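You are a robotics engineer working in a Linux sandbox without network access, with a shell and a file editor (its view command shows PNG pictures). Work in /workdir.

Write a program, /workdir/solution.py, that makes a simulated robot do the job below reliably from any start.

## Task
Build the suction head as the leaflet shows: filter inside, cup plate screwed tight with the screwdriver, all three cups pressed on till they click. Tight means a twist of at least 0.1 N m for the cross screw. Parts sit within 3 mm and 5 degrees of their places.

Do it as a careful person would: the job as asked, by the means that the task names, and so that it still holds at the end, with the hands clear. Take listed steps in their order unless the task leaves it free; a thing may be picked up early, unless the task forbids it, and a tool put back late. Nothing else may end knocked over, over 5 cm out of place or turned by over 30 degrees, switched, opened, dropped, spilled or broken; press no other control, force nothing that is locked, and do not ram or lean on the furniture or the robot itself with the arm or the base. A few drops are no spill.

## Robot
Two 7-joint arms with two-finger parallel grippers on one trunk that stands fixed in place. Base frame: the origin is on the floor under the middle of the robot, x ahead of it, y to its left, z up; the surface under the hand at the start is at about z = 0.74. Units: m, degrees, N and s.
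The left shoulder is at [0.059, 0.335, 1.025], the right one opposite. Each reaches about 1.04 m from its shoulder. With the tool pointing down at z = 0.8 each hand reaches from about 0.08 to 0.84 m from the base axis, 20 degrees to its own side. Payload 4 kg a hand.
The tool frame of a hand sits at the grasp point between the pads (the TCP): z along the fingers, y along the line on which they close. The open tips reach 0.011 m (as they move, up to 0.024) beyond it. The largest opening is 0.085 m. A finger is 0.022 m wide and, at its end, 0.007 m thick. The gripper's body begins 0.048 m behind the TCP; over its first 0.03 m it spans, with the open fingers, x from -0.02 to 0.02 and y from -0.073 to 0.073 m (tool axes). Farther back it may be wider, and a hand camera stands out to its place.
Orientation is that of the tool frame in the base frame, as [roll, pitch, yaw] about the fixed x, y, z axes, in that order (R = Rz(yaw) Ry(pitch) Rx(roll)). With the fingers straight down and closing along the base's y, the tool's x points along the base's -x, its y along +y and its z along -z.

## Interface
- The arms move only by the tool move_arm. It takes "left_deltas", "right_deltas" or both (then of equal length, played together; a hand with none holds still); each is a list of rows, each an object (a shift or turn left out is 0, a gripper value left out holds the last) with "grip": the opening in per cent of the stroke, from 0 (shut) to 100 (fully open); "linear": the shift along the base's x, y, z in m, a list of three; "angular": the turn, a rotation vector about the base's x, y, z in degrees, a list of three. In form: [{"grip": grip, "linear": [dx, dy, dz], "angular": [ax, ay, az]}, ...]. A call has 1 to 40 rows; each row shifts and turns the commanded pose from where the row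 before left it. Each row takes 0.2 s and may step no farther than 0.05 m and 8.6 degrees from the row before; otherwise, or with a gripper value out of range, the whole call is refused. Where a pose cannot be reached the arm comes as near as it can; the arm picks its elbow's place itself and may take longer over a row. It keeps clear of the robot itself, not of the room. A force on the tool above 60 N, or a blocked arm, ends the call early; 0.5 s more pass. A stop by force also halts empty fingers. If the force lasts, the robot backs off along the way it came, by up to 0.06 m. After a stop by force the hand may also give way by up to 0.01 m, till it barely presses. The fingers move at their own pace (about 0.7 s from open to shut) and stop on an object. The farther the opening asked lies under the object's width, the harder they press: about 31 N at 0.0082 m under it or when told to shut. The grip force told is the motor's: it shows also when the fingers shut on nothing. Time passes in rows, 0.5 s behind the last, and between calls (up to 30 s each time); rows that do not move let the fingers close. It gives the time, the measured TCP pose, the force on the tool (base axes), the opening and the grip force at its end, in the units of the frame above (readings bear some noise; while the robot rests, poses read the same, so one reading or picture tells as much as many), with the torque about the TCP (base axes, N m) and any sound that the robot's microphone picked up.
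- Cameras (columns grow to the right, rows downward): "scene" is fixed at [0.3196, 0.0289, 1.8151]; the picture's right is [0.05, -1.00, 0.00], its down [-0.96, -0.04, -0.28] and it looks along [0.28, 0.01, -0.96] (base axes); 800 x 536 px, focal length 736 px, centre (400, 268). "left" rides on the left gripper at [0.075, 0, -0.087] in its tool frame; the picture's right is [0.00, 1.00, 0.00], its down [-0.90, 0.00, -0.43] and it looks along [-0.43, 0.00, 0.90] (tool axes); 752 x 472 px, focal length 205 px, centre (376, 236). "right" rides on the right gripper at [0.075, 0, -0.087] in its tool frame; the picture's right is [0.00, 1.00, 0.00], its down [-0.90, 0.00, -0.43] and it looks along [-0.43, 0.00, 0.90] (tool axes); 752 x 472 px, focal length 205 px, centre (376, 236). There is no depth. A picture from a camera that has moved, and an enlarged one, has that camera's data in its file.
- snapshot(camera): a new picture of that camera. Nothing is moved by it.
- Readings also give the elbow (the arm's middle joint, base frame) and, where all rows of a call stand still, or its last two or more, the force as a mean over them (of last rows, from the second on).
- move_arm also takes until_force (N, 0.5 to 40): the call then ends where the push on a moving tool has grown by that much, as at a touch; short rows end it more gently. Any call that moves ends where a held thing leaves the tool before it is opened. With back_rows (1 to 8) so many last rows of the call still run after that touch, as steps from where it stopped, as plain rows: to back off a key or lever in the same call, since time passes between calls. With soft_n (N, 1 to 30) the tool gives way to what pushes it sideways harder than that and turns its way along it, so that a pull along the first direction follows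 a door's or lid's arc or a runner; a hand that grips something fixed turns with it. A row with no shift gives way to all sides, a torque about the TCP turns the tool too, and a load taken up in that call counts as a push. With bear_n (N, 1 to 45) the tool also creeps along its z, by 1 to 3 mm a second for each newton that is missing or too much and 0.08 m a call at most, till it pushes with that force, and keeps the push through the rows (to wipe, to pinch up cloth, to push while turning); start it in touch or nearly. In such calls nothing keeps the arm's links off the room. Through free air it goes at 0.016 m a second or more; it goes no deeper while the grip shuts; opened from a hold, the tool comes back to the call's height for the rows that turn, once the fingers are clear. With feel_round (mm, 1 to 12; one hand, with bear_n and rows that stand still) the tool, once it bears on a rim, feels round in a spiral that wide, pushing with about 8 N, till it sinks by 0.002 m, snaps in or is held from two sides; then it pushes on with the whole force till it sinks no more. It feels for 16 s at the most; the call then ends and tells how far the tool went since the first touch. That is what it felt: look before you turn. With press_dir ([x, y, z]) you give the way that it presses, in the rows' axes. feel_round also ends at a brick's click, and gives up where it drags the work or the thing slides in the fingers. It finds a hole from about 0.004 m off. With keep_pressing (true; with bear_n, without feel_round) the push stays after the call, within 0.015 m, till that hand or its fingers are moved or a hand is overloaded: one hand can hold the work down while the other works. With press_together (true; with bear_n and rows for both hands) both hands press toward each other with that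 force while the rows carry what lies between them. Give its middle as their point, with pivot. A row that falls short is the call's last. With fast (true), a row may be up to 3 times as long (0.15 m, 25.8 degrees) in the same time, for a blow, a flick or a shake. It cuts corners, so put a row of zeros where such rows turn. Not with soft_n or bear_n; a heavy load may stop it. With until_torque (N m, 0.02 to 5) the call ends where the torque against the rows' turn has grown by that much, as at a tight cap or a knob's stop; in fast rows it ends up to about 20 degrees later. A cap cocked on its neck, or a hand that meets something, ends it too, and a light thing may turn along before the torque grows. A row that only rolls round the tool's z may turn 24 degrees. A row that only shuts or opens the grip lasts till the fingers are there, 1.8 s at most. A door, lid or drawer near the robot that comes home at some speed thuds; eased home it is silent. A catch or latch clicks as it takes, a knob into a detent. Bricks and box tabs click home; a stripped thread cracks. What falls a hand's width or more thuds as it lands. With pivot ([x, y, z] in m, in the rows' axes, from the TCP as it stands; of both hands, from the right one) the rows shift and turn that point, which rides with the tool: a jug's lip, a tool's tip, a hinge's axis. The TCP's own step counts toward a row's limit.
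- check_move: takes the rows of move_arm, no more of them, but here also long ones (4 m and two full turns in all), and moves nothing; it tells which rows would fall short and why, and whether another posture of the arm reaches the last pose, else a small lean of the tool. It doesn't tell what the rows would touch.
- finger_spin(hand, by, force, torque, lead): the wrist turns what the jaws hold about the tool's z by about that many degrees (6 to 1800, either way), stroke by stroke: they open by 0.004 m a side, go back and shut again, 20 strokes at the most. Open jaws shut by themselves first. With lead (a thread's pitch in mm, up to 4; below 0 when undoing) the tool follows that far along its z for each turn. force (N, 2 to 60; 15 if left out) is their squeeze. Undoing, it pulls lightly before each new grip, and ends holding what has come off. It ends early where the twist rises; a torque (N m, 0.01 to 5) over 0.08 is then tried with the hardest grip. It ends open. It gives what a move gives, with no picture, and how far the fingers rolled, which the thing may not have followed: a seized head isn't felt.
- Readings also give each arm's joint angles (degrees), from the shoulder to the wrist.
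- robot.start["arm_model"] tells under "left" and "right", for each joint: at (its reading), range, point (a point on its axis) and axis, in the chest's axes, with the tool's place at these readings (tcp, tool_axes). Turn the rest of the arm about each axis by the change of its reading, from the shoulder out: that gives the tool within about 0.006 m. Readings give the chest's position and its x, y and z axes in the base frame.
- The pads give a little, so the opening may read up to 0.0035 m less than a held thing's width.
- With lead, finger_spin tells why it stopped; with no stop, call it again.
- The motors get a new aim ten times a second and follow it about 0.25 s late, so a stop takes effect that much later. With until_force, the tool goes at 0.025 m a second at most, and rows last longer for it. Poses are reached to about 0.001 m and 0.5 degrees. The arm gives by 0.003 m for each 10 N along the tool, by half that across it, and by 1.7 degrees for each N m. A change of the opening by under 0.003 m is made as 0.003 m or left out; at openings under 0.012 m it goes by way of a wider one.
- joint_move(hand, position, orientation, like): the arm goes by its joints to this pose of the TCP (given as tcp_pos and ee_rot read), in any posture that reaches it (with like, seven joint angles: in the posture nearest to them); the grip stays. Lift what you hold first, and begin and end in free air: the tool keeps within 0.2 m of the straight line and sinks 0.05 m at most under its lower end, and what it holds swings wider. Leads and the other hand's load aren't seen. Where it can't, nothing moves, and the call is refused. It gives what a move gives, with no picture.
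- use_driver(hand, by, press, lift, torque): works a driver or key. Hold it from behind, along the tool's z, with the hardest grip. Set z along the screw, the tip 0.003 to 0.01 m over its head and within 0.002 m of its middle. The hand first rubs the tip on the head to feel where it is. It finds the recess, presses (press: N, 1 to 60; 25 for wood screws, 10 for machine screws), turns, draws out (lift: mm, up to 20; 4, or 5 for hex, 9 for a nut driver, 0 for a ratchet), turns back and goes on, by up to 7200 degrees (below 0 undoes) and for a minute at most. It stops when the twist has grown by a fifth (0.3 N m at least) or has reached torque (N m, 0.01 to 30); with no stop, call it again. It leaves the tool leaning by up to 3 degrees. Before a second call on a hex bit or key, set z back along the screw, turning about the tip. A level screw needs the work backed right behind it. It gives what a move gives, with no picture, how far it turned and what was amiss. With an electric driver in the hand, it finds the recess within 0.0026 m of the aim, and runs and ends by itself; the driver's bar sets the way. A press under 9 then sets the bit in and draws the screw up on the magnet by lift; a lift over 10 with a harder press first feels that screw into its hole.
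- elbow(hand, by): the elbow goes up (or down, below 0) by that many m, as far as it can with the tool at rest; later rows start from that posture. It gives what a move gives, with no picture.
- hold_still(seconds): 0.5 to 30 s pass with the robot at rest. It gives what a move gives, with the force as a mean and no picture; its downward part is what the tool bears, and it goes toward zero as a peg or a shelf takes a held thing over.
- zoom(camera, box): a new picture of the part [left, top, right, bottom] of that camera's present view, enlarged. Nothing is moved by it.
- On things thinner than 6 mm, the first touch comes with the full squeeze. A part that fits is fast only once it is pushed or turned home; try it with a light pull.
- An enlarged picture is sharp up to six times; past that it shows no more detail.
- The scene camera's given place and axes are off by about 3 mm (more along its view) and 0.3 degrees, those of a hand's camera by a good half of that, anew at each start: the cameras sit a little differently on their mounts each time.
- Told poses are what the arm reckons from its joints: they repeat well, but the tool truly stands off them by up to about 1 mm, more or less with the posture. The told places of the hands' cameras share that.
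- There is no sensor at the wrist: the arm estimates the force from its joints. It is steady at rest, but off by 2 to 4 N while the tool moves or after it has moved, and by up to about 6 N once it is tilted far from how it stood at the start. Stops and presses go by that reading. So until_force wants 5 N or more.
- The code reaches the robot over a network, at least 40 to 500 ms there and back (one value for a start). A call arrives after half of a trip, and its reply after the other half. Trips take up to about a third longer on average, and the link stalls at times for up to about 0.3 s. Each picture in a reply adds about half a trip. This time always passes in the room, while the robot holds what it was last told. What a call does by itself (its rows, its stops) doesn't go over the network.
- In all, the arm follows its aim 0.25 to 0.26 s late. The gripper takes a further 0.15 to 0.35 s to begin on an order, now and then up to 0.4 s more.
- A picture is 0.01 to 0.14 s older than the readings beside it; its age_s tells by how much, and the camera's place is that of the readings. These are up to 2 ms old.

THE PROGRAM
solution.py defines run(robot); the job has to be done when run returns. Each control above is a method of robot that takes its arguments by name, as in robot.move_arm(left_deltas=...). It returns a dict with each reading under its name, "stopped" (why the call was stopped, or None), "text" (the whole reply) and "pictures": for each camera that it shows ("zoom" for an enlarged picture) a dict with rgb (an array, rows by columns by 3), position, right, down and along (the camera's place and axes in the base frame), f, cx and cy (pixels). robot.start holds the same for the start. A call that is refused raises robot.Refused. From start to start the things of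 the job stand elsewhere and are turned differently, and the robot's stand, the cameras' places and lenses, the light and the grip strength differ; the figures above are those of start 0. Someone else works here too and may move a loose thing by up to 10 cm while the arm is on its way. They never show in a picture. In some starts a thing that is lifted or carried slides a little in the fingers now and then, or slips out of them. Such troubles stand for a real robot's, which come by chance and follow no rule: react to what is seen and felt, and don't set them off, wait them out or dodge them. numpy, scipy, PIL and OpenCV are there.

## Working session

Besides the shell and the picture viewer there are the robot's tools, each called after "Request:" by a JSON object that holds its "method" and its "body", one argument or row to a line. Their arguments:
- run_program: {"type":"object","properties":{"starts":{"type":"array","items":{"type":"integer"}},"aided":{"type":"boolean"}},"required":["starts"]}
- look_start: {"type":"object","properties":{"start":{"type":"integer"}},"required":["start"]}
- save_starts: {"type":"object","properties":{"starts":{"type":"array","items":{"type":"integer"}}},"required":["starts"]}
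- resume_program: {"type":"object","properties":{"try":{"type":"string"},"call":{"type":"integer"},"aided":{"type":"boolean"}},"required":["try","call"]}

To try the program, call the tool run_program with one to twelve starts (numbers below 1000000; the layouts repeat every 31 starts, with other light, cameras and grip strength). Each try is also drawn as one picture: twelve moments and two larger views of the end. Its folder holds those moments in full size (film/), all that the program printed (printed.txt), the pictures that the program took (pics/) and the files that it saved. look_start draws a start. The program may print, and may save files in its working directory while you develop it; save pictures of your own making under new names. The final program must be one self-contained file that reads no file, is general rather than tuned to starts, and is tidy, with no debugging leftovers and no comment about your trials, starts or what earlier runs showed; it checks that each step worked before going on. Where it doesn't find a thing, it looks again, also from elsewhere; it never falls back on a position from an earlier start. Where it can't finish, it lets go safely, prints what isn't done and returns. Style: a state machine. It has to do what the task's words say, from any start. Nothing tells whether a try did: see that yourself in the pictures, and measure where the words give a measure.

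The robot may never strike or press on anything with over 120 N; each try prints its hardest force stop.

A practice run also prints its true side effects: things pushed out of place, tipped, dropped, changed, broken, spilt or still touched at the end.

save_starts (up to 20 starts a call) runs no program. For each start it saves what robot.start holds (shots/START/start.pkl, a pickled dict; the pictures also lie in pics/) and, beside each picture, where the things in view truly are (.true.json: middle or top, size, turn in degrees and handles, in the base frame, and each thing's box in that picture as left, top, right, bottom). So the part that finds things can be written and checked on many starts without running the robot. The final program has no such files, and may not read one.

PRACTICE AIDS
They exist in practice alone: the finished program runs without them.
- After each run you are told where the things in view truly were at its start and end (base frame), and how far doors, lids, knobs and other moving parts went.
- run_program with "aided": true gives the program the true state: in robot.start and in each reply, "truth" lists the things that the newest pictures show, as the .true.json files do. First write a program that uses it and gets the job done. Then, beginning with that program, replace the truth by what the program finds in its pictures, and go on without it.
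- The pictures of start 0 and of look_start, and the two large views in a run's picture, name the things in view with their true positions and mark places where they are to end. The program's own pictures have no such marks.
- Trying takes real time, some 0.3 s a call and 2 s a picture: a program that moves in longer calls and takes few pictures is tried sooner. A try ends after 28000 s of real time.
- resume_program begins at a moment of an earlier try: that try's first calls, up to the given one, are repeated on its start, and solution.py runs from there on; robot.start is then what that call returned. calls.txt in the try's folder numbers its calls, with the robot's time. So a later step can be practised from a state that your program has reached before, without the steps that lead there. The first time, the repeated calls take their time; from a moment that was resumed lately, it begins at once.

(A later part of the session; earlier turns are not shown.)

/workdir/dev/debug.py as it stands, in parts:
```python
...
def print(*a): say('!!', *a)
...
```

```bash
cd /workdir; R=035_start47; grep -v check_move runs/$R/log.txt | awk -F'[][ ]' '$2>=440 && $2<=610' | cut -c1-220 | head -120; tail -30 runs/$R/printed.txt; ls runs/$R/dbg | tail -8; ls runs/$R
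```

```text
[442 750s]   see(scene) screw q0.50 at [0.4307 0.1166 0.7443] tilt 78 | off [ 0.7 -2.4  0.3] tilt 78 yaw 98.0
[447 759s]   see(hand) screw q0.56 at [0.4303 0.1195 0.7443] tilt 78 | off [0.3 0.5 0.3] tilt 78 yaw 98.0
[447 759s]  grasp screw left [0.4425 0.1127 0.765 ] yaw 151 lean 0@-180 open 0.018 cost 6.4
[457 776s]   closed 0.0104 off [ 0.2 -0.   0.4] q [7.6, 46.4, -33.1, 106.8, 39.2, 38.6, -35.3]
[463 790s]   load screw q0.47 at [0.6005 0.1251 0.8415] tilt 0 | off [-0.5  0.1 -0.5] tilt 0 yaw 89.0 moved [-0.9 -0.1  0.2] [ 0.3  0.4 -0.4] open 0.0104
[463 790s]   fit in bring q0.69 moved [-0.1  0.7  0. ] [0. 0. 0.] to [0.6   0.126 0.817]
[463 790s]  set_in [0.5956 0.1427 0.8452] yaw 104 lean 78@104 q [-52.3, 107.1, -89.8, 97.9, 43.1, 33.0, 66.5]
[469 799s]    poke False [-0.3 -0.5 -2.6] [-0.6, 2.1, 1.5]
[473 806s] STATE stand_screw
[477 813s]   fit in confirm q0.65 moved [-0.4 -0.   0. ] [0. 0. 0.] to [0.5996 0.1253 0.815 ]
[477 813s]   fit in confirm q0.71 moved [ 0.3 -0.3  0. ] [0. 0. 0.] to [0.5998 0.0551 0.815 ]
[477 813s] STATE take_driver
[486 827s]   see(hand) screwdriver q0.53 at [ 0.5672 -0.1861  0.7548] tilt 87 | off [-0.8  1.9 -0.2] tilt 0 yaw -55.0
[486 827s]  grasp screwdriver right [ 0.5931 -0.224   0.7691] yaw -56 lean 0@-180 open 0.014 cost 8.0
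[501 850s]   closed 0.0064 off [-0.5  0.7  0.3] q [-20.1, 70.1, -67.5, 83.6, 66.2, 71.3, 69.0]
[510 868s]   fit in hand_over q0.42 moved [ 0.3  2.3 -2.5] [-0.6 -0.   0.1] to [0.4208 0.0195 0.8805]
[520 886s] STATE tighten
[524 894s]    stop: stopped in row 18 (left hand): the held thing left the tool; the commanded pose is now the measured one
[524 894s] !! tighten: the screwdriver slipped out of the left hand
[531 903s] !! LANDED []
[531 903s] STATE tighten
[531 903s] STATE take_driver
[549 932s]   see(hand) screwdriver q0.24 at [0.5379 0.0769 0.7628] tilt 87 | off [-9.1  6.9  5.8] tilt 158 yaw -44.0
[562 956s]   !! lean screwdriver q0.50 at [0.5451 0.0713 0.7651] tilt 97 | off [-1.9  1.3  8.1] tilt 158 yaw -44.0 cpu 17
[567 979s] !! take_driver: there is no way to take the screwdriver
[569 979s] STATE take_driver
[587 1011s]   see(hand) screwdriver q0.25 at [0.5378 0.0769 0.7628] tilt 87 | off [-9.2  6.9  5.8] tilt 158 yaw -44.0
[600 1034s]   !! lean screwdriver q0.48 at [0.5452 0.0713 0.7651] tilt 97 | off [-1.8  1.3  8.1] tilt 158 yaw -44.0 cpu 17
[605 1058s] !! take_driver: there is no way to take the screwdriver
[607 1058s] STATE take_driver
176_hand_screwdriver.jpg
176_hand_screwdriver.pkl
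177_lean_screwdriver.jpg
177_lean_screwdriver.pkl
178_lean_screwdriver.jpg
178_lean_screwdriver.pkl
179_lean_screwdriver.jpg
179_lean_screwdriver.pkl
calls.txt
dbg
film
film.png
log.txt
moves.txt
pics
printed.txt
solution.py
states
```

View /workdir/runs/035_start47/film.png

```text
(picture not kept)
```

```bash
cd /workdir; R=035_start36; grep -v check_move runs/$R/log.txt | awk -F'[][ ]' '$2>=235 && $2<=460' | cut -c1-200 | head -70; ls runs/$R/dbg/*.jpg | sed -n 25,75p | xargs -n1 basename | tr '\n' ' '
```

```text
[238 382s]   fit in confirm q0.70 moved [-1.1  0.   0. ] [0. 0. 0.] to [0.5986 0.2247 0.815 ]
[238 382s]   fit in confirm q0.34 moved [4.5 2.8 0. ] [0. 0. 0.] to [0.6035 0.1575 0.815 ]
[246 399s]   see(hand) screw q0.59 at [0.7314 0.1235 0.7443] tilt 78 | off [-1.6 -0.5  0.3] tilt 78 yaw 154.0
[246 399s]  grasp screw left [0.7326 0.1176 0.7658] yaw 101 lean 10@101 open 0.018 cost -1.1
[260 422s]   closed 0.0103 off [ 0.1  0.1 -0.2] q [7.3, 69.0, -19.3, 43.7, 9.7, 64.3, 61.2]
[264 430s]    stop: stopped in row 16 (left hand): the held thing left the tool; the commanded pose is now the measured one
[264 430s]  put down [0.6279 0.0471 0.8359] yaw 123 lean 9@122
[264 430s] !! stand_screw: the screw slipped out of the left hand
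[271 438s] !! LANDED [([0.001, 0.035, 0.009], 0), ([0.029, -0.047, -0.063], 78)]
[271 438s] STATE stand_screw
[275 444s]   fit in confirm q0.70 moved [-1.   0.1  0. ] [0. 0. 0.] to [0.5986 0.2248 0.815 ]
[275 444s]   fit in confirm q0.34 moved [4.6 2.8 0. ] [0. 0. 0.] to [0.6036 0.1576 0.815 ]
[280 449s]   see(scene) screw q0.34 at [0.5845 0.1751 0.8493] tilt 78 | off [-15.5 -49.9  25.3] tilt 0 yaw 89.0
[282 449s]   see(scene) screw q0.16 at [0.6154 0.0301 0.761 ] tilt 0 | off [  15.4 -194.9  -63. ] tilt 0 yaw 89.0
[283 449s]   see(scene) screw q0.09 at [0.6908 0.0689 0.7443] tilt 78 | off [  90.8 -156.1  -79.7] tilt 0 yaw 89.0
[285 449s]   see(scene) screw q0.14 at [ 0.5744 -0.08    0.7563] tilt 78 | off [ -25.6 -305.   -67.7] tilt 0 yaw 89.0
[286 449s]   see(scene) screw q0.15 at [ 0.6208 -0.1155  0.7563] tilt 78 | off [  20.8 -340.5  -67.7] tilt 0 yaw 89.0
[287 449s]   see(scene) screw q0.13 at [ 0.5742 -0.0372  0.7563] tilt 78 | off [ -25.8 -262.2  -67.7] tilt 0 yaw 89.0
[288 449s]   see(scene) screw q0.11 at [ 0.574  -0.0102  0.7563] tilt 78 | off [ -26.  -235.2  -67.7] tilt 0 yaw 89.0
[289 449s]   see(scene) screw q0.11 at [ 0.6009 -0.0658  0.761 ] tilt 0 | off [   0.9 -290.8  -63. ] tilt 0 yaw 89.0
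[291 449s]   see(scene) screw q0.05 at [ 0.6681 -0.1018  0.7563] tilt 78 | off [  68.1 -326.8  -67.7] tilt 0 yaw 89.0
[293 449s]   see(scene) screw q0.28 at [1.0154 0.5025 0.7443] tilt 78 | off [415.4 277.5 -79.7] tilt 0 yaw 89.0
[296 449s]   see(scene) screw q0.28 at [ 1.0205 -0.0715  0.7443] tilt 78 | off [ 420.5 -296.5  -79.7] tilt 0 yaw 89.0
[297 449s]   see(scene) screw q0.27 at [ 1.0203 -0.0925  0.7443] tilt 78 | off [ 420.3 -317.5  -79.7] tilt 0 yaw 89.0
[298 449s]   see(scene) screw q0.29 at [ 1.0202 -0.1197  0.7443] tilt 78 | off [ 420.2 -344.7  -79.7] tilt 0 yaw 89.0
[299 449s]   see(scene) screw q0.32 at [ 1.0186 -0.0452  0.7443] tilt 78 | off [ 418.6 -270.2  -79.7] tilt 0 yaw 89.0
[303 449s]   see(scene) screw q0.14 at [0.4178 0.2236 0.7443] tilt 78 | off [-182.2   -1.4  -79.7] tilt 0 yaw 89.0
[306 449s]   see(scene) screw q0.19 at [ 0.6161 -0.0987  0.761 ] tilt 0 | off [  16.1 -323.7  -63. ] tilt 0 yaw 89.0
[316 474s]   see(hand) screw q0.32 at [0.2979 0.1299 0.7443] tilt 78 | off [-302.1  -95.1  -79.7] tilt 0 yaw 89.0
[317 474s]   see(hand) screw q0.34 at [0.2555 0.0909 0.7443] tilt 78 | off [-344.5 -134.1  -79.7] tilt 0 yaw 89.0
[318 474s]   see(hand) screw q0.31 at [0.3705 0.5225 0.7443] tilt 78 | off [-229.5  297.5  -79.7] tilt 0 yaw 89.0
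[319 474s]   see(hand) screw q0.37 at [0.4215 0.0942 0.7443] tilt 78 | off [-178.5 -130.8  -79.7] tilt 0 yaw 89.0
[320 474s]   see(hand) screw q0.27 at [0.5985 0.2113 0.8493] tilt 78 | off [ -1.5 -13.7  25.3] tilt 0 yaw 89.0
[322 474s]   see(hand) screw q0.21 at [0.6982 0.0562 0.7443] tilt 78 | off [  98.2 -168.8  -79.7] tilt 0 yaw 89.0
[323 474s]   see(hand) screw q0.30 at [0.6188 0.1973 0.8493] tilt 78 | off [ 18.8 -27.7  25.3] tilt 0 yaw 89.0
[325 474s]   see(hand) screw q0.39 at [0.4111 0.0347 0.7443] tilt 78 | off [-188.9 -190.3  -79.7] tilt 0 yaw 89.0
[326 474s]   see(hand) screw q0.48 at [ 0.3953 -0.0102  0.7443] tilt 78 | off [-204.7 -235.2  -79.7] tilt 0 yaw 89.0
[341 509s]   !! lean screw q0.20 at [0.3937 0.0003 0.7522] tilt 57 | off [-206.3 -224.7  -71.8] tilt 0 yaw 89.0 cpu 11
[350 534s]   see(hand) screw q0.17 at [ 0.394  -0.0064  0.7443] tilt 78 | off [-206.  -231.4  -79.7] tilt 0 yaw 89.0
[350 534s] !! stand_screw: the screw is not where it was
[354 538s] STATE stand_screw
[358 545s]   fit in confirm q0.70 moved [-1.  0.  0.] [0. 0. 0.] to [0.5986 0.2247 0.815 ]
[358 545s]   fit in confirm q0.34 moved [4.5 2.9 0. ] [0. 0. 0.] to [0.6035 0.1576 0.815 ]
[363 550s]   see(scene) screw q0.36 at [0.579  0.1891 0.8493] tilt 78 | off [-21.  -35.9  25.3] tilt 0 yaw 89.0
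[365 550s]   see(scene) screw q0.16 at [0.6155 0.0301 0.761 ] tilt 0 | off [  15.5 -194.9  -63. ] tilt 0 yaw 89.0
[366 550s]   see(scene) screw q0.08 at [0.6938 0.0689 0.7443] tilt 78 | off [  93.8 -156.1  -79.7] tilt 0 yaw 89.0
[368 550s]   see(scene) screw q0.14 at [ 0.5744 -0.0822  0.7563] tilt 78 | off [ -25.6 -307.2  -67.7] tilt 0 yaw 89.0
[369 550s]   see(scene) screw q0.15 at [ 0.6209 -0.1197  0.7563] tilt 78 | off [  20.9 -344.7  -67.7] tilt 0 yaw 89.0
[370 550s]   see(scene) screw q0.13 at [ 0.5741 -0.0369  0.7563] tilt 78 | off [ -25.9 -261.9  -67.7] tilt 0 yaw 89.0
[371 550s]   see(scene) screw q0.11 at [ 0.574  -0.0102  0.7563] tilt 78 | off [ -26.  -235.2  -67.7] tilt 0 yaw 89.0
[372 550s]   see(scene) screw q0.11 at [ 0.6009 -0.0659  0.761 ] tilt 0 | off [   0.9 -290.9  -63. ] tilt 0 yaw 89.0
[374 550s]   see(scene) screw q0.11 at [0.5739 0.0026 0.7563] tilt 78 | off [ -26.1 -222.4  -67.7] tilt 0 yaw 89.0
[376 550s]   see(scene) screw q0.28 at [1.0157 0.4968 0.7443] tilt 78 | off [415.7 271.8 -79.7] tilt 0 yaw 89.0
[379 550s]   see(scene) screw q0.27 at [ 1.0195 -0.0778  0.7443] tilt 78 | off [ 419.5 -302.8  -79.7] tilt 0 yaw 89.0
[380 550s]   see(scene) screw q0.26 at [ 1.0177 -0.1035  0.7443] tilt 78 | off [ 417.7 -328.5  -79.7] tilt 0 yaw 89.0
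[381 550s]   see(scene) screw q0.26 at [ 1.02   -0.1215  0.7443] tilt 78 | off [ 420.  -346.5  -79.7] tilt 0 yaw 89.0
[382 550s]   see(scene) screw q0.33 at [ 1.019  -0.0451  0.7443] tilt 78 | off [ 419.  -270.1  -79.7] tilt 0 yaw 89.0
[386 550s]   see(scene) screw q0.13 at [0.4208 0.2224 0.7443] tilt 78 | off [-179.2   -2.6  -79.7] tilt 0 yaw 89.0
[389 550s]   see(scene) screw q0.22 at [ 0.6208 -0.105   0.7563] tilt 78 | off [  20.8 -330.   -67.7] tilt 0 yaw 89.0
[390 550s]   see(scene) screw q0.05 at [ 0.6676 -0.1014  0.7563] tilt 78 | off [  67.6 -326.4  -67.7] tilt 0 yaw 89.0
[400 575s]   see(hand) screw q0.39 at [0.4216 0.0961 0.7443] tilt 78 | off [-178.4 -128.9  -79.7] tilt 0 yaw 89.0
[401 575s]   see(hand) screw q0.28 at [0.5997 0.2117 0.8493] tilt 78 | off [ -0.3 -13.3  25.3] tilt 0 yaw 89.0
[403 575s]   see(hand) screw q0.30 at [0.6186 0.1981 0.8493] tilt 78 | off [ 18.6 -26.9  25.3] tilt 0 yaw 89.0
[404 575s]   see(hand) screw q0.21 at [0.6979 0.0568 0.7443] tilt 78 | off [  97.9 -168.2  -79.7] tilt 0 yaw 89.0
[405 575s]   see(hand) screw q0.21 at [0.6982 0.0563 0.7443] tilt 78 | off [  98.2 -168.7  -79.7] tilt 0 yaw 89.0
[406 575s]   see(hand) screw q0.09 at [0.6648 0.0701 0.7443] tilt 78 | off [  64.8 -154.9  -79.7] tilt 0 yaw 89.0
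[408 575s]   see(hand) screw q0.42 at [0.4105 0.0346 0.7443] tilt 78 | off [-189.5 -190.4  -79.7] tilt 0 yaw 89.0
[410 575s]   see(hand) screw q0.22 at [ 0.6984 -0.1138  0.7443] tilt 78 | off [  98.4 -338.8  -79.7] tilt 0 yaw 89.0
[411 575s]   see(hand) screw q0.18 at [ 0.6984 -0.0658  0.7443] tilt 78 | off [  98.4 -290.8  -79.7] tilt 0 yaw 89.0
[412 575s]   see(hand) screw q0.19 at [ 0.6984 -0.0889  0.7443] tilt 78 | off [  98.4 -313.9  -79.7] tilt 0 yaw 89.0
025_confirm.jpg 026_hand_screw.jpg 027_load_screw.jpg 028_bring.jpg 029_confirm.jpg 030_confirm.jpg 031_hand_screw.jpg 032_confirm.jpg 033_confirm.jpg 034_scene_screw.jpg 035_scene_screw.jpg 036_scene_screw.jpg 037_scene_screw.jpg 038_scene_screw.jpg 039_scene_screw.jpg 040_scene_screw.jpg 041_scene_screw.jpg 042_scene_screw.jpg 043_scene_screw.jpg 044_scene_screw.jpg 045_scene_screw.jpg 046_scene_screw.jpg 047_scene_screw.jpg 048_scene_screw.jpg 049_scene_screw.jpg 050_hand_screw.jpg 051_hand_screw.jpg 052_hand_screw.jpg 053_hand_screw.jpg 054_hand_screw.jpg 055_hand_screw.jpg 056_hand_screw.jpg 057_hand_screw.jpg 058_hand_screw.jpg 059_lean_screw.jpg 060_lean_screw.jpg 061_lean_screw.jpg 062_hand_screw.jpg 063_confirm.jpg 064_confirm.jpg 065_scene_screw.jpg 066_scene_screw.jpg 067_scene_screw.jpg 068_scene_screw.jpg 069_scene_screw.jpg 070_scene_screw.jpg 071_scene_screw.jpg 072_scene_screw.jpg 073_scene_screw.jpg 074_scene_screw.jpg 075_scene_screw.jpg 
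```

```bash
cd /workdir; R=035_start31; grep -v check_move runs/$R/log.txt | awk -F'[][ ]' '$2>=330 && $2<=1290' | cut -c1-190 | grep -v poke | head -130
```

```text
[330 577s]   load screw q0.50 at [0.6017 0.1254 0.8427] tilt 1 | off [-0.3  1.4 -0.3] tilt 1 yaw 125.0 moved [ 0.6 -0.   0.3] [0.5 0.7 0.4] open 0.0105
[330 577s]   fit in bring q0.65 moved [-1.7  1.7  0. ] [0. 0. 0.] to [0.5997 0.1271 0.817 ]
[330 577s]  set_in [0.5954 0.1443 0.8465] yaw 105 lean 67@104 q [-24.9, 57.9, -21.5, 100.4, -73.0, 53.2, 150.3]
[340 594s] STATE stand_screw
[344 601s]   fit in confirm q0.68 moved [-1.6  1.   0. ] [0. 0. 0.] to [0.5998 0.1264 0.815 ]
[344 601s]   fit in confirm q0.34 moved [3.9 3.7 0. ] [0. 0. 0.] to [0.6047 0.059  0.815 ]
[349 606s]   see(scene) screw q0.53 at [0.5997 0.1241 0.832 ] tilt 0 | off [-0.3 -0.9  8. ] tilt 0 yaw 124.0
[354 615s]   see(hand) screw q0.65 at [0.6012 0.1243 0.832 ] tilt 0 | off [ 1.2 -0.7  8. ] tilt 0 yaw 124.0
[354 615s]  grasp screw left [0.6012 0.1282 0.8604] yaw 90 lean 10@90 open 0.027 cost 4.7
[368 638s]   closed 0.0267 off [-0.1  0.5  0. ] q [5.8, 45.6, -17.4, 76.4, 3.4, 56.6, 70.7]
[368 638s] !! stand_screw: the fingers did not close on the screw
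[372 641s] STATE stand_screw
[376 647s]   fit in confirm q0.68 moved [-1.3  0.9  0. ] [0. 0. 0.] to [0.6    0.1263 0.815 ]
[376 647s]   fit in confirm q0.35 moved [4.9 2.9 0. ] [0. 0. 0.] to [0.6058 0.0582 0.815 ]
[381 652s]   see(scene) screw q0.52 at [0.5997 0.124  0.832 ] tilt 0 | off [-0.3 -1.   8. ] tilt 0 yaw 124.0
[394 674s]   !! lean screw q0.52 at [0.6009 0.1255 0.832 ] tilt 0 | off [0.9 0.5 8. ] tilt 0 yaw 124.0 cpu 11
[399 692s]   see(hand) screw q0.30 at [0.601  0.1297 0.832 ] tilt 0 | off [1.  4.7 8. ] tilt 0 yaw 124.0
[399 692s] !! stand_screw: the screw is not where it was
[403 696s] STATE stand_screw
[407 702s]   fit in confirm q0.67 moved [-1.4  0.8  0. ] [0. 0. 0.] to [0.6    0.1262 0.815 ]
[407 702s]   fit in confirm q0.35 moved [4.3 3.4 0. ] [0. 0. 0.] to [0.6052 0.0588 0.815 ]
[412 707s]   see(scene) screw q0.31 at [0.5369 0.046  0.7523] tilt 78 | off [-63.1 -79.  -71.7] tilt 0 yaw 124.0
[414 707s]   see(scene) screw q0.18 at [0.7128 0.1522 0.7443] tilt 78 | off [112.8  27.2 -79.7] tilt 0 yaw 124.0
[415 707s]   see(scene) screw q0.34 at [0.5877 0.0747 0.8493] tilt 78 | off [-12.3 -50.3  25.3] tilt 0 yaw 124.0
[417 707s]   see(scene) screw q0.14 at [ 0.5766 -0.1806  0.7563] tilt 78 | off [ -88.4 -173.6   12.3] tilt 78 yaw 11.0
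[418 707s]   see(scene) screw q0.13 at [ 0.5775 -0.1385  0.7563] tilt 78 | off [ -87.5 -131.5   12.3] tilt 78 yaw 11.0
[419 707s]   see(scene) screw q0.12 at [ 0.5763 -0.1253  0.7563] tilt 78 | off [ -88.7 -118.3   12.3] tilt 78 yaw 11.0
[420 707s]   see(scene) screw q0.12 at [ 0.6224 -0.2191  0.7563] tilt 78 | off [ -42.6 -212.1   12.3] tilt 78 yaw 11.0
[421 707s]   see(scene) screw q0.19 at [ 0.618  -0.1967  0.761 ] tilt 0 | off [ -47.  -189.7   17. ] tilt 78 yaw 11.0
[423 707s]   see(scene) screw q0.06 at [ 0.6716 -0.1999  0.7563] tilt 78 | off [   6.6 -192.9   12.3] tilt 78 yaw 11.0
[427 707s]   see(scene) screw q0.26 at [ 1.0194 -0.3058  0.7443] tilt 78 | off [ 354.4 -298.8    0.3] tilt 78 yaw 11.0
[428 707s]   see(scene) screw q0.25 at [ 1.0191 -0.2858  0.7443] tilt 78 | off [ 354.1 -278.8    0.3] tilt 78 yaw 11.0
[429 707s]   see(scene) screw q0.26 at [ 1.0192 -0.2315  0.7443] tilt 78 | off [ 354.2 -224.5    0.3] tilt 78 yaw 11.0
[430 707s]   see(scene) screw q0.25 at [ 1.0192 -0.2586  0.7443] tilt 78 | off [ 354.2 -251.6    0.3] tilt 78 yaw 11.0
[431 707s]   see(scene) screw q0.25 at [ 1.0185 -0.2417  0.7443] tilt 78 | off [ 353.5 -234.7    0.3] tilt 78 yaw 11.0
[437 707s]   see(scene) screw q0.09 at [ 0.7015 -0.1701  0.749 ] tilt 0 | off [  36.5 -163.1    5. ] tilt 78 yaw 11.0
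[440 707s]   see(scene) screw q0.21 at [0.1828 0.4602 0.7443] tilt 78 | off [-417.2  335.2  -79.7] tilt 0 yaw 124.0
[442 707s]   see(scene) screw q0.26 at [ 1.0193 -0.3145  0.7443] tilt 78 | off [ 354.3 -307.5    0.3] tilt 78 yaw 11.0
[443 707s]   see(scene) screw q0.23 at [ 1.0156 -0.3446  0.7443] tilt 78 | off [ 350.6 -337.6    0.3] tilt 78 yaw 11.0
[444 707s]   see(scene) screw q0.26 at [ 1.0196 -0.3584  0.7443] tilt 78 | off [ 354.6 -351.4    0.3] tilt 78 yaw 11.0
[451 737s]   see(hand) screw q0.32 at [ 0.2867 -0.0351  0.7443] tilt 78 | off [-313.3 -160.1  -79.7] tilt 0 yaw 124.0
[452 737s]   see(hand) screw q0.25 at [0.601  0.1129 0.8493] tilt 78 | off [  1.  -12.1  25.3] tilt 0 yaw 124.0
[454 737s]   see(hand) screw q0.33 at [ 0.5597 -0.0462  0.7443] tilt 78 | off [-105.3  -39.2    0.3] tilt 78 yaw 11.0
[455 737s]   see(hand) screw q0.21 at [ 0.7012 -0.0411  0.7443] tilt 78 | off [ 36.2 -34.1   0.3] tilt 78 yaw 11.0
[456 737s]   see(hand) screw q0.29 at [0.6203 0.0991 0.8493] tilt 78 | off [ 20.3 -25.9  25.3] tilt 0 yaw 124.0
[458 737s]   see(hand) screw q0.35 at [ 0.5644 -0.107   0.7443] tilt 78 | off [-100.6 -100.     0.3] tilt 78 yaw 11.0
[459 737s]   see(hand) screw q0.43 at [ 0.5608 -0.1509  0.7443] tilt 78 | off [-104.2 -143.9    0.3] tilt 78 yaw 11.0
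[460 737s]   see(hand) screw q0.31 at [ 0.5598 -0.1778  0.7443] tilt 78 | off [-105.2 -170.8    0.3] tilt 78 yaw 11.0
[462 737s]   see(hand) screw q0.20 at [ 0.7017 -0.1601  0.749 ] tilt 0 | off [  36.7 -153.1    5. ] tilt 78 yaw 11.0
[463 737s]   see(hand) screw q0.19 at [ 0.7019 -0.1385  0.7443] tilt 78 | off [  36.9 -131.5    0.3] tilt 78 yaw 11.0
[468 737s]   see(hand) screw q0.35 at [0.323  0.6271 0.749 ] tilt 0 | off [-277.   502.1  -75. ] tilt 0 yaw 124.0
[469 737s]   see(hand) screw q0.37 at [0.306  0.6577 0.749 ] tilt 0 | off [-294.   532.7  -75. ] tilt 0 yaw 124.0
[470 737s]   see(hand) screw q0.33 at [0.3499 0.5782 0.749 ] tilt 0 | off [-250.1  453.2  -75. ] tilt 0 yaw 124.0
[471 737s]   see(hand) screw q0.32 at [0.3649 0.5515 0.749 ] tilt 0 | off [-235.1  426.5  -75. ] tilt 0 yaw 124.0
[472 737s]   see(hand) screw q0.31 at [0.3774 0.5262 0.7443] tilt 78 | off [-222.6  401.2  -79.7] tilt 0 yaw 124.0
[489 783s]   !! lean screw q0.24 at [ 0.553  -0.1392  0.7498] tilt 94 | off [-112.  -132.2    5.8] tilt 78 yaw 11.0 cpu 11
[504 818s]   !! lean screw q0.02 at [0.321  0.6648 0.7601] tilt 11 | off [-279.   539.8  -63.9] tilt 0 yaw 124.0 cpu 11
[512 844s]   see(hand) screw q0.56 at [0.6099 0.107  0.854 ] tilt 0 | off [  9.9 -18.   30. ] tilt 0 yaw 124.0
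[527 870s]   !! lean screw q0.50 at [0.6015 0.1242 0.832 ] tilt 180 | off [ 1.5 -0.8  8. ] tilt 0 yaw 124.0 cpu 11
[534 898s]   see(hand) screw q0.64 at [ 0.6667 -0.0072  0.7443] tilt 78 | off [ 1.7 -0.2  0.3] tilt 78 yaw 11.0
[534 898s]  grasp screw right [ 0.6651 -0.0067  0.7658] yaw -67 lean 10@-67 open 0.022 cost 1.6
[549 923s]   closed 0.0111 off [-0.   0.1  0.8] q [10.8, 74.8, -48.4, 41.8, 38.4, 73.7, 73.3]
[559 951s]  put down [0.4321 0.0801 0.816 ] yaw 140 lean 9@163
[564 957s]   see(scene) screw q0.61 at [0.4332 0.0806 0.7443] tilt 78 | off [2.2 0.6 0.3] tilt 78 yaw -158.0
[569 966s]   see(hand) screw q0.52 at [0.4304 0.0818 0.7443] tilt 78 | off [-0.6  1.8  0.3] tilt 78 yaw -158.0
[569 966s]  grasp screw left [0.4447 0.0736 0.7658] yaw 150 lean 10@-30 open 0.018 cost 6.6
[584 991s]   closed 0.0105 off [-0.4 -0.9  1.3] q [43.5, 48.3, 17.1, 91.7, -16.3, 53.0, 10.1]
[590 1004s]   load screw q0.47 at [0.601  0.1248 0.8434] tilt 1 | off [ 0.   1.8 -0.6] tilt 0 yaw 116.0 moved [ 1.2 -0.2  0.1] [ 0.4  0.3 -0.5] open 0.0105
[590 1004s]   fit in bring q0.23 moved [-2.6  3.6  0. ] [0. 0. 0.] to [0.5988 0.129  0.817 ]
[590 1004s]  set_in [0.5967 0.1429 0.8458] yaw 104 lean 67@104 q [-29.3, 59.7, -29.0, 100.1, -67.4, 47.5, 147.4]
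[739 1221s] !! stand_screw: the screw does not go in
[750 1246s]  put down [0.4433 0.0319 0.8164] yaw 149 lean 11@-26
[751 1246s] STATE stand_screw
[755 1253s]   fit in confirm q0.69 moved [-1.3  0.9  0. ] [0. 0. 0.] to [0.6001 0.1262 0.815 ]
[755 1253s]   fit in confirm q0.34 moved [4.1 3.5 0. ] [0. 0. 0.] to [0.605  0.0589 0.815 ]
[760 1258s]   see(scene) screw q0.62 at [0.4403 0.0334 0.7443] tilt 78 | off [2.3 0.4 0.3] tilt 78 yaw -159.0
[773 1281s]   !! lean screw q0.57 at [0.4386 0.0332 0.7443] tilt 78 | off [0.6 0.2 0.3] tilt 78 yaw -159.0 cpu 11
[778 1301s]   see(hand) screw q0.54 at [0.4384 0.0337 0.7443] tilt 78 | off [0.4 0.7 0.3] tilt 78 yaw -159.0
[778 1301s]  grasp screw left [0.4525 0.0251 0.7658] yaw 149 lean 10@-31 open 0.018 cost 2.6
[788 1318s]   closed 0.0105 off [-0.4 -0.4  1.3] q [39.6, 50.6, 4.2, 83.8, -4.8, 55.8, -2.3]
[795 1336s]   load screw q0.46 at [0.6016 0.1268 0.8422] tilt 4 | off [-0.4  1.8  0.2] tilt 1 yaw 119.0 moved [ 0.3 -0.2 -0.1] [ 0.1 -3.1  0.2] open 0.0105
[795 1336s]   fit in bring q0.27 moved [-1.6  1.6  0. ] [0. 0. 0.] to [0.5998 0.1269 0.817 ]
[795 1336s]  set_in [0.5967 0.1431 0.8453] yaw 104 lean 71@104 q [-45.2, 76.1, -61.3, 99.5, -21.2, 25.8, 113.2]
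[945 1554s] !! stand_screw: the screw does not go in
[956 1581s]  put down [0.4424 0.0323 0.8156] yaw 150 lean 7@-30
[957 1581s] STATE stand_screw
[961 1588s]   fit in confirm q0.68 moved [-1.4  0.8  0. ] [0. 0. 0.] to [0.5999 0.1262 0.815 ]
[961 1588s]   fit in confirm q0.35 moved [3.9 3.5 0. ] [0. 0. 0.] to [0.6047 0.0588 0.815 ]
[966 1593s]   see(scene) screw q0.62 at [0.4411 0.0343 0.7443] tilt 78 | off [3.1 0.3 0.3] tilt 78 yaw -159.0
[979 1616s]   !! lean screw q0.56 at [0.4394 0.0341 0.7443] tilt 78 | off [1.4 0.1 0.3] tilt 78 yaw -159.0 cpu 11
[984 1636s]   see(hand) screw q0.56 at [0.4401 0.0343 0.7443] tilt 78 | off [2.1 0.3 0.3] tilt 78 yaw -159.0
[984 1636s]  grasp screw left [0.4542 0.0258 0.7655] yaw 149 lean 30@-31 open 0.018 cost 4.3
[999 1661s]   closed 0.0105 off [0.  0.3 1.6] q [33.3, 65.9, -6.8, 55.5, 2.9, 88.6, -7.7]
[1005 1673s]   load screw q0.46 at [0.6021 0.1241 0.8436] tilt 2 | off [0.1 1.1 1.6] tilt 1 yaw 142.0 moved [0.5 0.1 0.5] [-0.5  0.3 -1.6] open 0.0105
[1005 1673s]   fit in bring q0.35 moved [ 0.2 -1.5  0. ] [0. 0. 0.] to [0.6016 0.1239 0.817 ]
[1005 1673s]  set_in [0.5927 0.1394 0.8463] yaw 118 lean 48@120 q [-35.8, 55.6, -54.9, 110.3, -7.4, 6.2, 74.0]
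[1007 1676s] !! stand_screw: the screw slipped out of the left hand
[1008 1678s]    stop: stopped in row 4 (left hand): the held thing left the tool; the commanded pose is now the measured one
[1011 1683s] !! LANDED [([-0.001, 0.035, 0.009], 0), ([0.007, 0.031, 0.012], 78)]
[1011 1683s] !! recover: the left hand was stopped: stopped in row 4 (left hand): the held thing left the tool; the commanded pose is now the measured one
[1013 1683s] STATE stand_screw
[1017 1689s]   fit in confirm q0.67 moved [-1.4  0.7  0. ] [0. 0. 0.] to [0.6    0.1261 0.815 ]
[1017 1689s]   fit in confirm q0.34 moved [4.5 2.6 0. ] [0. 0. 0.] to [0.6054 0.0579 0.815 ]
[1022 1694s]   see(scene) screw q0.53 at [0.61   0.1213 0.8273] tilt 78 | off [2.  0.3 0.3] tilt 78 yaw 126.0
[1023 1694s]   see(scene) screw q0.37 at [0.537  0.0533 0.7523] tilt 78 | off [-63.  -71.7 -71.7] tilt 0 yaw 118.0
[1025 1694s]   see(scene) screw q0.35 at [0.5934 0.1077 0.8493] tilt 78 | off [-14.6 -13.3  22.3] tilt 78 yaw 126.0
[1026 1694s]   see(scene) screw q0.17 at [0.714  0.1496 0.7443] tilt 78 | off [106.   28.6 -82.7] tilt 78 yaw 126.0
[1028 1694s]   see(scene) screw q0.14 at [ 0.5766 -0.1821  0.7563] tilt 78 | off [ -31.4 -303.1  -70.7] tilt 78 yaw 126.0
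[1029 1694s]   see(scene) screw q0.13 at [ 0.5764 -0.1454  0.7563] tilt 78 | off [ -31.6 -266.4  -70.7] tilt 78 yaw 126.0
[1030 1694s]   see(scene) screw q0.12 at [ 0.5738 -0.1211  0.761 ] tilt 0 | off [ -34.2 -242.1  -66. ] tilt 78 yaw 126.0
[1031 1694s]   see(scene) screw q0.10 at [ 0.6211 -0.2182  0.7563] tilt 78 | off [  13.1 -339.2  -70.7] tilt 78 yaw 126.0
[1032 1694s]   see(scene) screw q0.19 at [ 0.618  -0.1966  0.761 ] tilt 0 | off [  10.  -317.6  -66. ] tilt 78 yaw 126.0
[1034 1694s]   see(scene) screw q0.06 at [ 0.6724 -0.2002  0.7563] tilt 78 | off [  64.4 -321.2  -70.7] tilt 78 yaw 126.0
[1035 1694s]   see(scene) screw q0.16 at [ 0.6174 -0.0689  0.761 ] tilt 0 | off [   9.4 -189.9  -66. ] tilt 78 yaw 126.0
[1039 1694s]   see(scene) screw q0.21 at [ 1.0195 -0.2662  0.7443] tilt 78 | off [ 411.5 -387.2  -82.7] tilt 78 yaw 126.0
[1040 1694s]   see(scene) screw q0.26 at [ 1.0191 -0.2995  0.7443] tilt 78 | off [ 411.1 -420.5  -82.7] tilt 78 yaw 126.0
[1041 1694s]   see(scene) screw q0.24 at [ 1.0196 -0.2423  0.7443] tilt 78 | off [ 411.6 -363.3  -82.7] tilt 78 yaw 126.0
[1042 1694s]   see(scene) screw q0.24 at [ 1.019  -0.2899  0.7443] tilt 78 | off [ 411.  -410.9  -82.7] tilt 78 yaw 126.0
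[1043 1694s]   see(scene) screw q0.24 at [ 1.0184 -0.2087  0.7443] tilt 78 | off [ 410.4 -329.7  -82.7] tilt 78 yaw 126.0
[1049 1694s]   see(scene) screw q0.11 at [ 0.707 -0.168  0.749] tilt 180 | off [  99. -289.  -78.] tilt 78 yaw 126.0
[1052 1694s]   see(scene) screw q0.22 at [0.1822 0.4707 0.7443] tilt 78 | off [-417.8  345.7  -79.7] tilt 0 yaw 118.0
[1054 1694s]   see(scene) screw q0.25 at [ 1.0174 -0.3251  0.7443] tilt 78 | off [ 409.4 -446.1  -82.7] tilt 78 yaw 126.0
[1055 1694s]   see(scene) screw q0.25 at [ 1.0201 -0.3658  0.7443] tilt 78 | off [ 412.1 -486.8  -82.7] tilt 78 yaw 126.0
[1056 1694s]   see(scene) screw q0.25 at [ 1.0199 -0.3554  0.7443] tilt 78 | off [ 411.9 -476.4  -82.7] tilt 78 yaw 126.0
[1057 1694s]   see(scene) screw q0.24 at [ 1.0206 -0.4481  0.7443] tilt 78 | off [ 412.6 -569.1  -82.7] tilt 78 yaw 126.0
[1059 1694s]   see(scene) screw q0.13 at [ 0.5766 -0.1697  0.7563] tilt 78 | off [ -31.4 -290.7  -70.7] tilt 78 yaw 126.0
[1072 1742s]   !! lean screw q0.26 at [0.538  0.0628 0.746 ] tilt 99 | off [-62.  -62.2 -78. ] tilt 0 yaw 118.0 cpu 10
[1078 1757s]   see(hand) screw q0.45 at [0.6146 0.1254 0.832 ] tilt 180 | off [6.6 4.4 5. ] tilt 78 yaw 126.0
[1091 1780s]   !! lean screw q0.44 at [0.6028 0.1254 0.8373] tilt 156 | off [-5.2  4.4 10.3] tilt 78 yaw 126.0 cpu 11
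[1099 1804s]   see(hand) screw q0.49 at [0.61   0.1066 0.854 ] tilt 0 | off [  2.  -14.4  27. ] tilt 78 yaw 126.0
```

```bash
cd /workdir; python3 - <<'E'
import glob,re
import numpy as np
rows=[]
for f in sorted(glob.glob('runs/03[0-5]*/log.txt')):
    st=None; seen=set()
    for l in open(f):
        if 'STATE' in l: st=l.split()[-1]
        m=re.search(r'fit in confirm q([\d.]+) moved \[([^\]]*)\].*to \[([^\]]*)\]',l)
        if m and st=='stand_screw':
            q=float(m[1]); d=np.array(m[2].split(),float)
            key=(round(q,1),round(np.linalg.norm(d)))
            if key in seen: continue
            seen.add(key)
            rows.append((q,np.linalg.norm(d),f.split('/')[1],l.split()[0],d[:2]))
for r in sorted(rows,key=lambda r:-r[0]):
    if r[0]>0.4 and (r[1]>1.2 or r[0]<0.58): print('%.2f %.1f'%r[:2],*r[2:])
print(len(rows))
E
grep -h '^.*housing \[' runs/03[45]*/log.txt | cut -c1-100
```

```text
0.68 1.9 035_start31 [344 [-1.6  1. ]
0.68 1.6 035_start42 [482 [-1.5  0.4]
0.67 1.4 035_start32 [274 [-1.4  0.1]
0.64 1.4 035_start38 [392 [-1.  1.]
0.43 4.3 030_start6 [357 [-4.3  0. ]
122
[44 55s] housing [0.6504 0.0407 0.815 ] -0.2874027757273488 [-0.0075 -0.0009  0.    ]
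[44 56s] housing [0.6001 0.0906 0.815 ] -0.6695470826089349 [-0.0008  0.0033  0.    ]
[44 56s] housing [0.5996 0.091  0.815 ] -0.4495840120188612 [0.0002 0.0037 0.    ]
[44 50s] housing [0.65  0.14  0.815] -0.310019175467786 [0.004  0.0027 0.    ]
[44 78s] housing [0.5995 0.1403 0.815 ] -0.43402975365694346 [0.0047 0.0029 0.    ]
[44 71s] housing [0.6503 0.0396 0.815 ] -0.43600491423887916 [-0.0033 -0.001   0.    ]
[44 61s] housing [0.5997 0.0902 0.815 ] -0.6310545440668496 [-0.0004  0.0017  0.    ]
[44 52s] housing [0.6003 0.0902 0.815 ] 0.006007222185826554 [0.0016 0.     0.    ]
[44 64s] housing [0.5999 0.0905 0.815 ] -0.35311756936974187 [0.0045 0.0014 0.    ]
[44 56s] housing [0.5994 0.1901 0.815 ] -0.568360423664346 [0.0022 0.0003 0.    ]
[44 51s] housing [0.6494 0.0894 0.815 ] -0.28904035669289996 [0.0044 0.0036 0.    ]
[44 48s] housing [0.5992 0.0403 0.815 ] -0.6467217981374983 [ 0.0002 -0.0005  0.    ]
[44 58s] housing [0.6011 0.0904 0.815 ] -0.4284629633397231 [0.0003 0.0094 0.    ]
[48 65s] housing [0.65   0.1398 0.815 ] -0.23177346746681607 [-0.0019 -0.0033  0.    ]
[44 57s] housing [0.5998 0.0403 0.815 ] -0.5639892707112011 [ 0.0045 -0.0007  0.    ]
[44 68s] housing [0.6494 0.1405 0.815 ] -0.3382582389737233 [0.0042 0.0041 0.    ]
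[44 57s] housing [0.6488 0.09   0.815 ] -0.5065158737498701 [ 0.0008 -0.0061  0.    ]
[44 56s] housing [0.5993 0.1897 0.815 ] -0.5104322917212408 [-0.0034  0.005   0.    ]
[44 52s] housing [0.6001 0.1403 0.815 ] -0.6807227775608312 [0.0028 0.0013 0.    ]
[48 56s] housing [0.6497 0.0901 0.815 ] -0.39631179030473135 [-0.006   0.0024  0.    ]
[44 50s] housing [ 0.5995 -0.0092  0.815 ] -0.5150172884154551 [-0.0022  0.0057  0.    ]
[44 60s] housing [0.6003 0.0896 0.815 ] -0.07444352611795121 [0.0055 0.0001 0.    ]
[46 58s] housing [0.5998 0.0904 0.815 ] -0.45026908032297974 [ 0.0049 -0.0016  0.    ]
[44 53s] housing [0.6    0.1897 0.815 ] -0.23854667240549748 [-0.0052 -0.0006  0.    ]
```

```bash
cd /workdir; for d in $(ls -d runs/0[2-3]*_start* ); do if ! grep -q "INJECT\|inject" $d/solution.py; then grep -H "slipped\|LANDED" $d/log.txt 2>/dev/null | sed 's/runs\///; s/\/log.txt//' | cut -c1-170; fi; done | head -120; for d in $(ls -d runs/0[2-3]*_start* ); do if ! grep -q "INJECT\|inject" $d/solution.py; then echo $d; fi; done | cut -c6-8 | uniq -c; cat dev/inject.py; sed -n 120,200p dev/debug.py
```

```text
022_start0:[223 315s] !! stand_screw: the screw slipped out of the right hand
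022_start1:[464 1270s] !! return_driver: the screwdriver slipped out of the right hand
022_start2:[144 201s] !! stand_screw: the screw slipped out of the right hand
022_start2:[374 514s] !! stand_screw: the screw slipped out of the left hand
025_start0:[264 296s] !! stand_screw: the screw slipped out of the left hand
025_start10:[108 144s] !! seat_plate: the plate slipped out of the left hand
025_start10:[538 857s] !! stand_screw: the screw slipped out of the right hand
029_start0:[312 422s] !! take_driver: the screwdriver slipped out of the right hand
029_start2:[239 333s] !! stand_screw: the screw slipped out of the right hand
029_start2:[275 379s] !! stand_screw: the screw slipped out of the right hand
029_start5:[147 184s] !! seat_plate: the plate slipped out of the left hand
029_start5:[341 469s] !! take_driver: the screwdriver slipped out of the right hand
029_start8:[206 294s] !! stand_screw: the screw slipped out of the right hand
034_start10:[353 582s] !! take_driver: the screwdriver slipped out of the right hand
034_start10:[358 587s] !! LANDED []
034_start11:[270 416s] !! stand_screw: the screw slipped out of the left hand
034_start11:[277 425s] !! LANDED [([-0.0, -0.036, 0.009], 0), ([0.16, -0.001, -0.071], 78)]
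034_start11:[325 513s] !! stand_screw: the screw slipped out of the left hand
034_start11:[332 521s] !! LANDED [([-0.0, -0.036, 0.009], 0), ([-0.139, -0.076, -0.071], 78)]
034_start12:[294 480s] !! take_driver: the screwdriver slipped out of the right hand
034_start12:[301 487s] !! LANDED []
034_start14:[120 210s] !! seat_plate: the plate slipped out of the left hand
034_start14:[124 215s] !! LANDED [([-0.067, 0.304, -0.06], 0)]
034_start14:[333 617s] !! take_driver: the screwdriver slipped out of the right hand
034_start14:[340 625s] !! LANDED []
034_start14:[371 699s] !! take_driver: the screwdriver slipped out of the right hand
034_start14:[378 710s] !! LANDED []
034_start16:[162 225s] !! seat_plate: the plate slipped out of the left hand
034_start16:[169 230s] !! LANDED [([-0.071, 0.274, -0.06], 0)]
034_start17:[205 301s] !! seat_plate: the plate slipped out of the left hand
034_start17:[212 308s] !! LANDED [([0.116, 0.3, -0.06], 0)]
034_start19:[3994 5718s] !! stand_screw: the screw slipped out of the left hand
034_start19:[3998 5728s] !! LANDED [([0.001, 0.035, 0.009], 0), ([0.001, -0.035, 0.009], 0)]
035_start31:[121 176s] !! seat_plate: the plate slipped out of the left hand
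035_start31:[128 183s] !! LANDED [([0.002, 0.305, -0.06], 0)]
035_start31:[193 323s] !! seat_plate: the plate slipped out of the left hand
035_start31:[200 334s] !! LANDED [([-0.048, 0.265, -0.06], 0)]
035_start31:[1007 1676s] !! stand_screw: the screw slipped out of the left hand
035_start31:[1011 1683s] !! LANDED [([-0.001, 0.035, 0.009], 0), ([0.007, 0.031, 0.012], 78)]
035_start31:[4318 7108s] !! stand_screw: the screw slipped out of the left hand
035_start31:[4325 7118s] !! LANDED [([-0.001, 0.035, 0.009], 0), ([0.005, 0.031, 0.012], 78)]
035_start36:[264 430s] !! stand_screw: the screw slipped out of the left hand
035_start36:[271 438s] !! LANDED [([0.001, 0.035, 0.009], 0), ([0.029, -0.047, -0.063], 78)]
035_start39:[209 305s] !! stand_screw: the screw slipped out of the right hand
035_start39:[216 312s] !! LANDED [([0.001, -0.036, 0.009], 0), ([-0.056, -0.092, -0.071], 78)]
035_start42:[94 126s] !! insert_filter: the filter slipped out of the left hand
035_start42:[101 134s] !! LANDED [([-0.161, -0.041, -0.056], 180)]
035_start42:[184 279s] !! seat_plate: the plate slipped out of the left hand
035_start42:[188 284s] !! LANDED []
035_start42:[838 1781s] !! return_driver: the screwdriver slipped out of the right hand
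035_start42:[845 1789s] !! LANDED []
035_start47:[292 470s] !! seat_plate: the plate slipped out of the left hand
035_start47:[299 478s] !! LANDED [([-0.071, 0.275, -0.06], 0)]
035_start47:[524 894s] !! tighten: the screwdriver slipped out of the left hand
035_start47:[531 903s] !! LANDED []
035_start50:[171 210s] !! seat_plate: the plate slipped out of the left hand
035_start50:[178 215s] !! LANDED [([-0.16, 0.146, -0.06], 0)]
035_start50:[216 284s] !! seat_plate: the plate slipped out of the left hand
035_start50:[223 293s] !! LANDED [([-0.161, 0.146, -0.06], 0)]
     12 020
      4 021
      4 022
      1 023
      1 024
      4 025
      1 026
      1 027
      1 028
      8 029
      1 032
      1 033
     12 034
     12 035

# ---- test harness: lets go of loads during carries
import random
DROP = dict(p=0.75, most={'filter': 2, 'plate': 2, 'screw': 4, 'cup': 4, 'screwdriver': 2}, n=Counter(), skip_drive=True, late=0.7)
RND = random.Random()
Job.PATIENCE = 12
_play = Arm.play
def play(self, rows, **options):
    way = sum(np.linalg.norm(r.get('linear', [0])) for r in rows)
    if self.load and not options and way > 0.05 and len(rows) > 8 and DBG.get('job') and DBG['job'].bench:
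        name = self.load.kind.name
        track = origin(self.pose) + np.cumsum([r.get('linear', [0, 0, 0]) for r in rows], axis=0)
        over = [i for i, p in enumerate(track) if apart(p, origin(DBG['job'].bench.housing)) < 0.1]
        late = RND.random() < DROP['late']
        ks = over if late else list(range(len(rows)))
        if ks and DROP['n'][name] < DROP['most'][name] and RND.random() < DROP['p'] * (0.6 if len(rows) == 40 else 1):
            DROP['n'][name] += 1
            k = max(0, RND.choice(ks) - 3); rows = [dict(r) for r in rows[:k + 5]]
            rows[k]['grip'] = min(100, (max(self.opening, self.load.kind.width) + 0.02) / STROKE * 100)
            load, self.load = self.load, None
            _play(self, rows); say('!! INJECT', name, (origin(self.pose) - origin(DBG['job'].bench.housing)).round(3)); self.load = load
            return _play(self, [{'grip': 0}])
    return _play(self, rows, **options)
Arm.play = play
wrap_method(Job, 'run', lambda s: DBG.update(job=s))
if DROP['skip_drive']:
    def drive(self, arm, head): pass
    Worker.drive = drive
    return x
def dec(x):
    K = {k.name: k for k in KINDS}
    if isinstance(x, tuple) and isinstance(x[0], str):
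        if x[0] == 'Thing': return Thing(K[x[1]], x[2], x[3])
        if x[0] == 'Kind': return K[x[1]]
        if x[0] == 'View': v = View.__new__(View); v.__dict__.update(x[1]); v.rgb = v.rgb.astype(np.float32); return v
        if x[0] == 'Bench': b = Bench(None, None); b.__dict__.update(dec(x[1])); return b
    if isinstance(x, list): return [dec(y) for y in x]
    if isinstance(x, dict): return {dec(k): dec(v) for k, v in x.items()}
    return x
def dump(job, name):
    os.makedirs('states', exist_ok=True)
    d = {k: enc(v) for k, v in job.__dict__.items() if k not in ('left', 'right', 'arms', 'scene', 'interrupted', 'get_ready')}
    cams = [(c.white, c.error) for c in (job.scene, job.left.camera, job.right.camera)]
    pickle.dump(dict(job=d, cams=cams, loads=[enc(a.load) for a in job.arms], state=name), open('states/%d_%s.pkl' % (DBG['calls'], name), 'wb'))
    say('STATE', name)
STATES = 'insert_filter clear_round_housing seat_plate stand_screw take_driver tighten return_driver press_cup give_up'.split()
for _n in STATES: wrap_method(Job, _n, lambda s, _n=_n: dump(s, _n))
RESUME = None
def restore(robot):
    import base64, zlib
    call, blob = RESUME; d = pickle.loads(zlib.decompress(base64.b64decode(blob)))
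    job = Job(Spy(robot)); job.__dict__.update(dec(d['job'])); DBG['calls'] = call + 3
    for c, (w, e) in zip((job.scene, job.left.camera, job.right.camera), d['cams']): c.white, c.error = w, e
    for a, l in zip(job.arms, d['loads']): a.load = dec(l); a.at_rest = False
    job.get_ready = getattr(job, d['state'])
    return job
def tipinfo(arm): return ((origin(arm.held.pose) - DBG['hole']) * 1000).round(1) if arm.load else None
wrap_method(Worker, 'drive', lambda s, arm, head: DBG.update(hole=head))
wrap_method(Worker, 'find_bit', None, lambda s, r, arm, R: arm.load and (say('  bit', (origin(arm.load.pose) * 1000).round(1), 'q', DBG.pop('qs', None), 'lean %.0f' % angle(R[:, 2], Z), arm.read('joint angles')),
            overlay(DBG['view'], [arm.held.solids[-2:]], 'bit')))
wrap_method(Worker, 'set_bit', None, lambda s, r, arm, *a: say('   touch', tipinfo(arm)))
wrap_method(Arm, 'twist', None, lambda arm, r, p, ax, deg, pace: say('   twist', deg, pace, r, tipinfo(arm), arm.read('wrist_force'), 'j7', arm.read('joint angles')[6]))
wrap_method(Arm, 'press', None, lambda arm, r, f: say('   press', arm.clicks, round(1000 * (origin(arm.pose)[2] - f), 1), arm.read('wrist_force'), arm.load and origin(arm.held.pose).round(4)))
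def run(robot):
    t0 = time.process_time()
    try: (restore(robot) if RESUME else Job(Spy(robot))).run()
    except Exception: say('!! CRASH', traceback.format_exc()[-1500:]); builtins.print('CRASH')
    say('cpu', round(time.process_time() - t0))
def after_slip(job, r):
    if DBG.get('lost') and not any(a.load for a in job.arms) and job.bench:
        job.park(); job.scene.look()
        say('!! LANDED', [((np.array(u['centre']) - origin(job.bench.housing)).round(3).tolist(), u['tilt']) for u in DBG['truth'] if NAMES.get(u['name']) is DBG['lost']])
    DBG['lost'] = None
_call = Arm.call
def call(self, tool, **k):
    kind = self.load and self.load.kind
    try: return _call(self, tool, **k)
    except Setback as e:
        if 'slipped' in str(e): DBG['lost'] = kind
        raise
Arm.call = call
wrap_method(Job, 'recover', None, after_slip)
```

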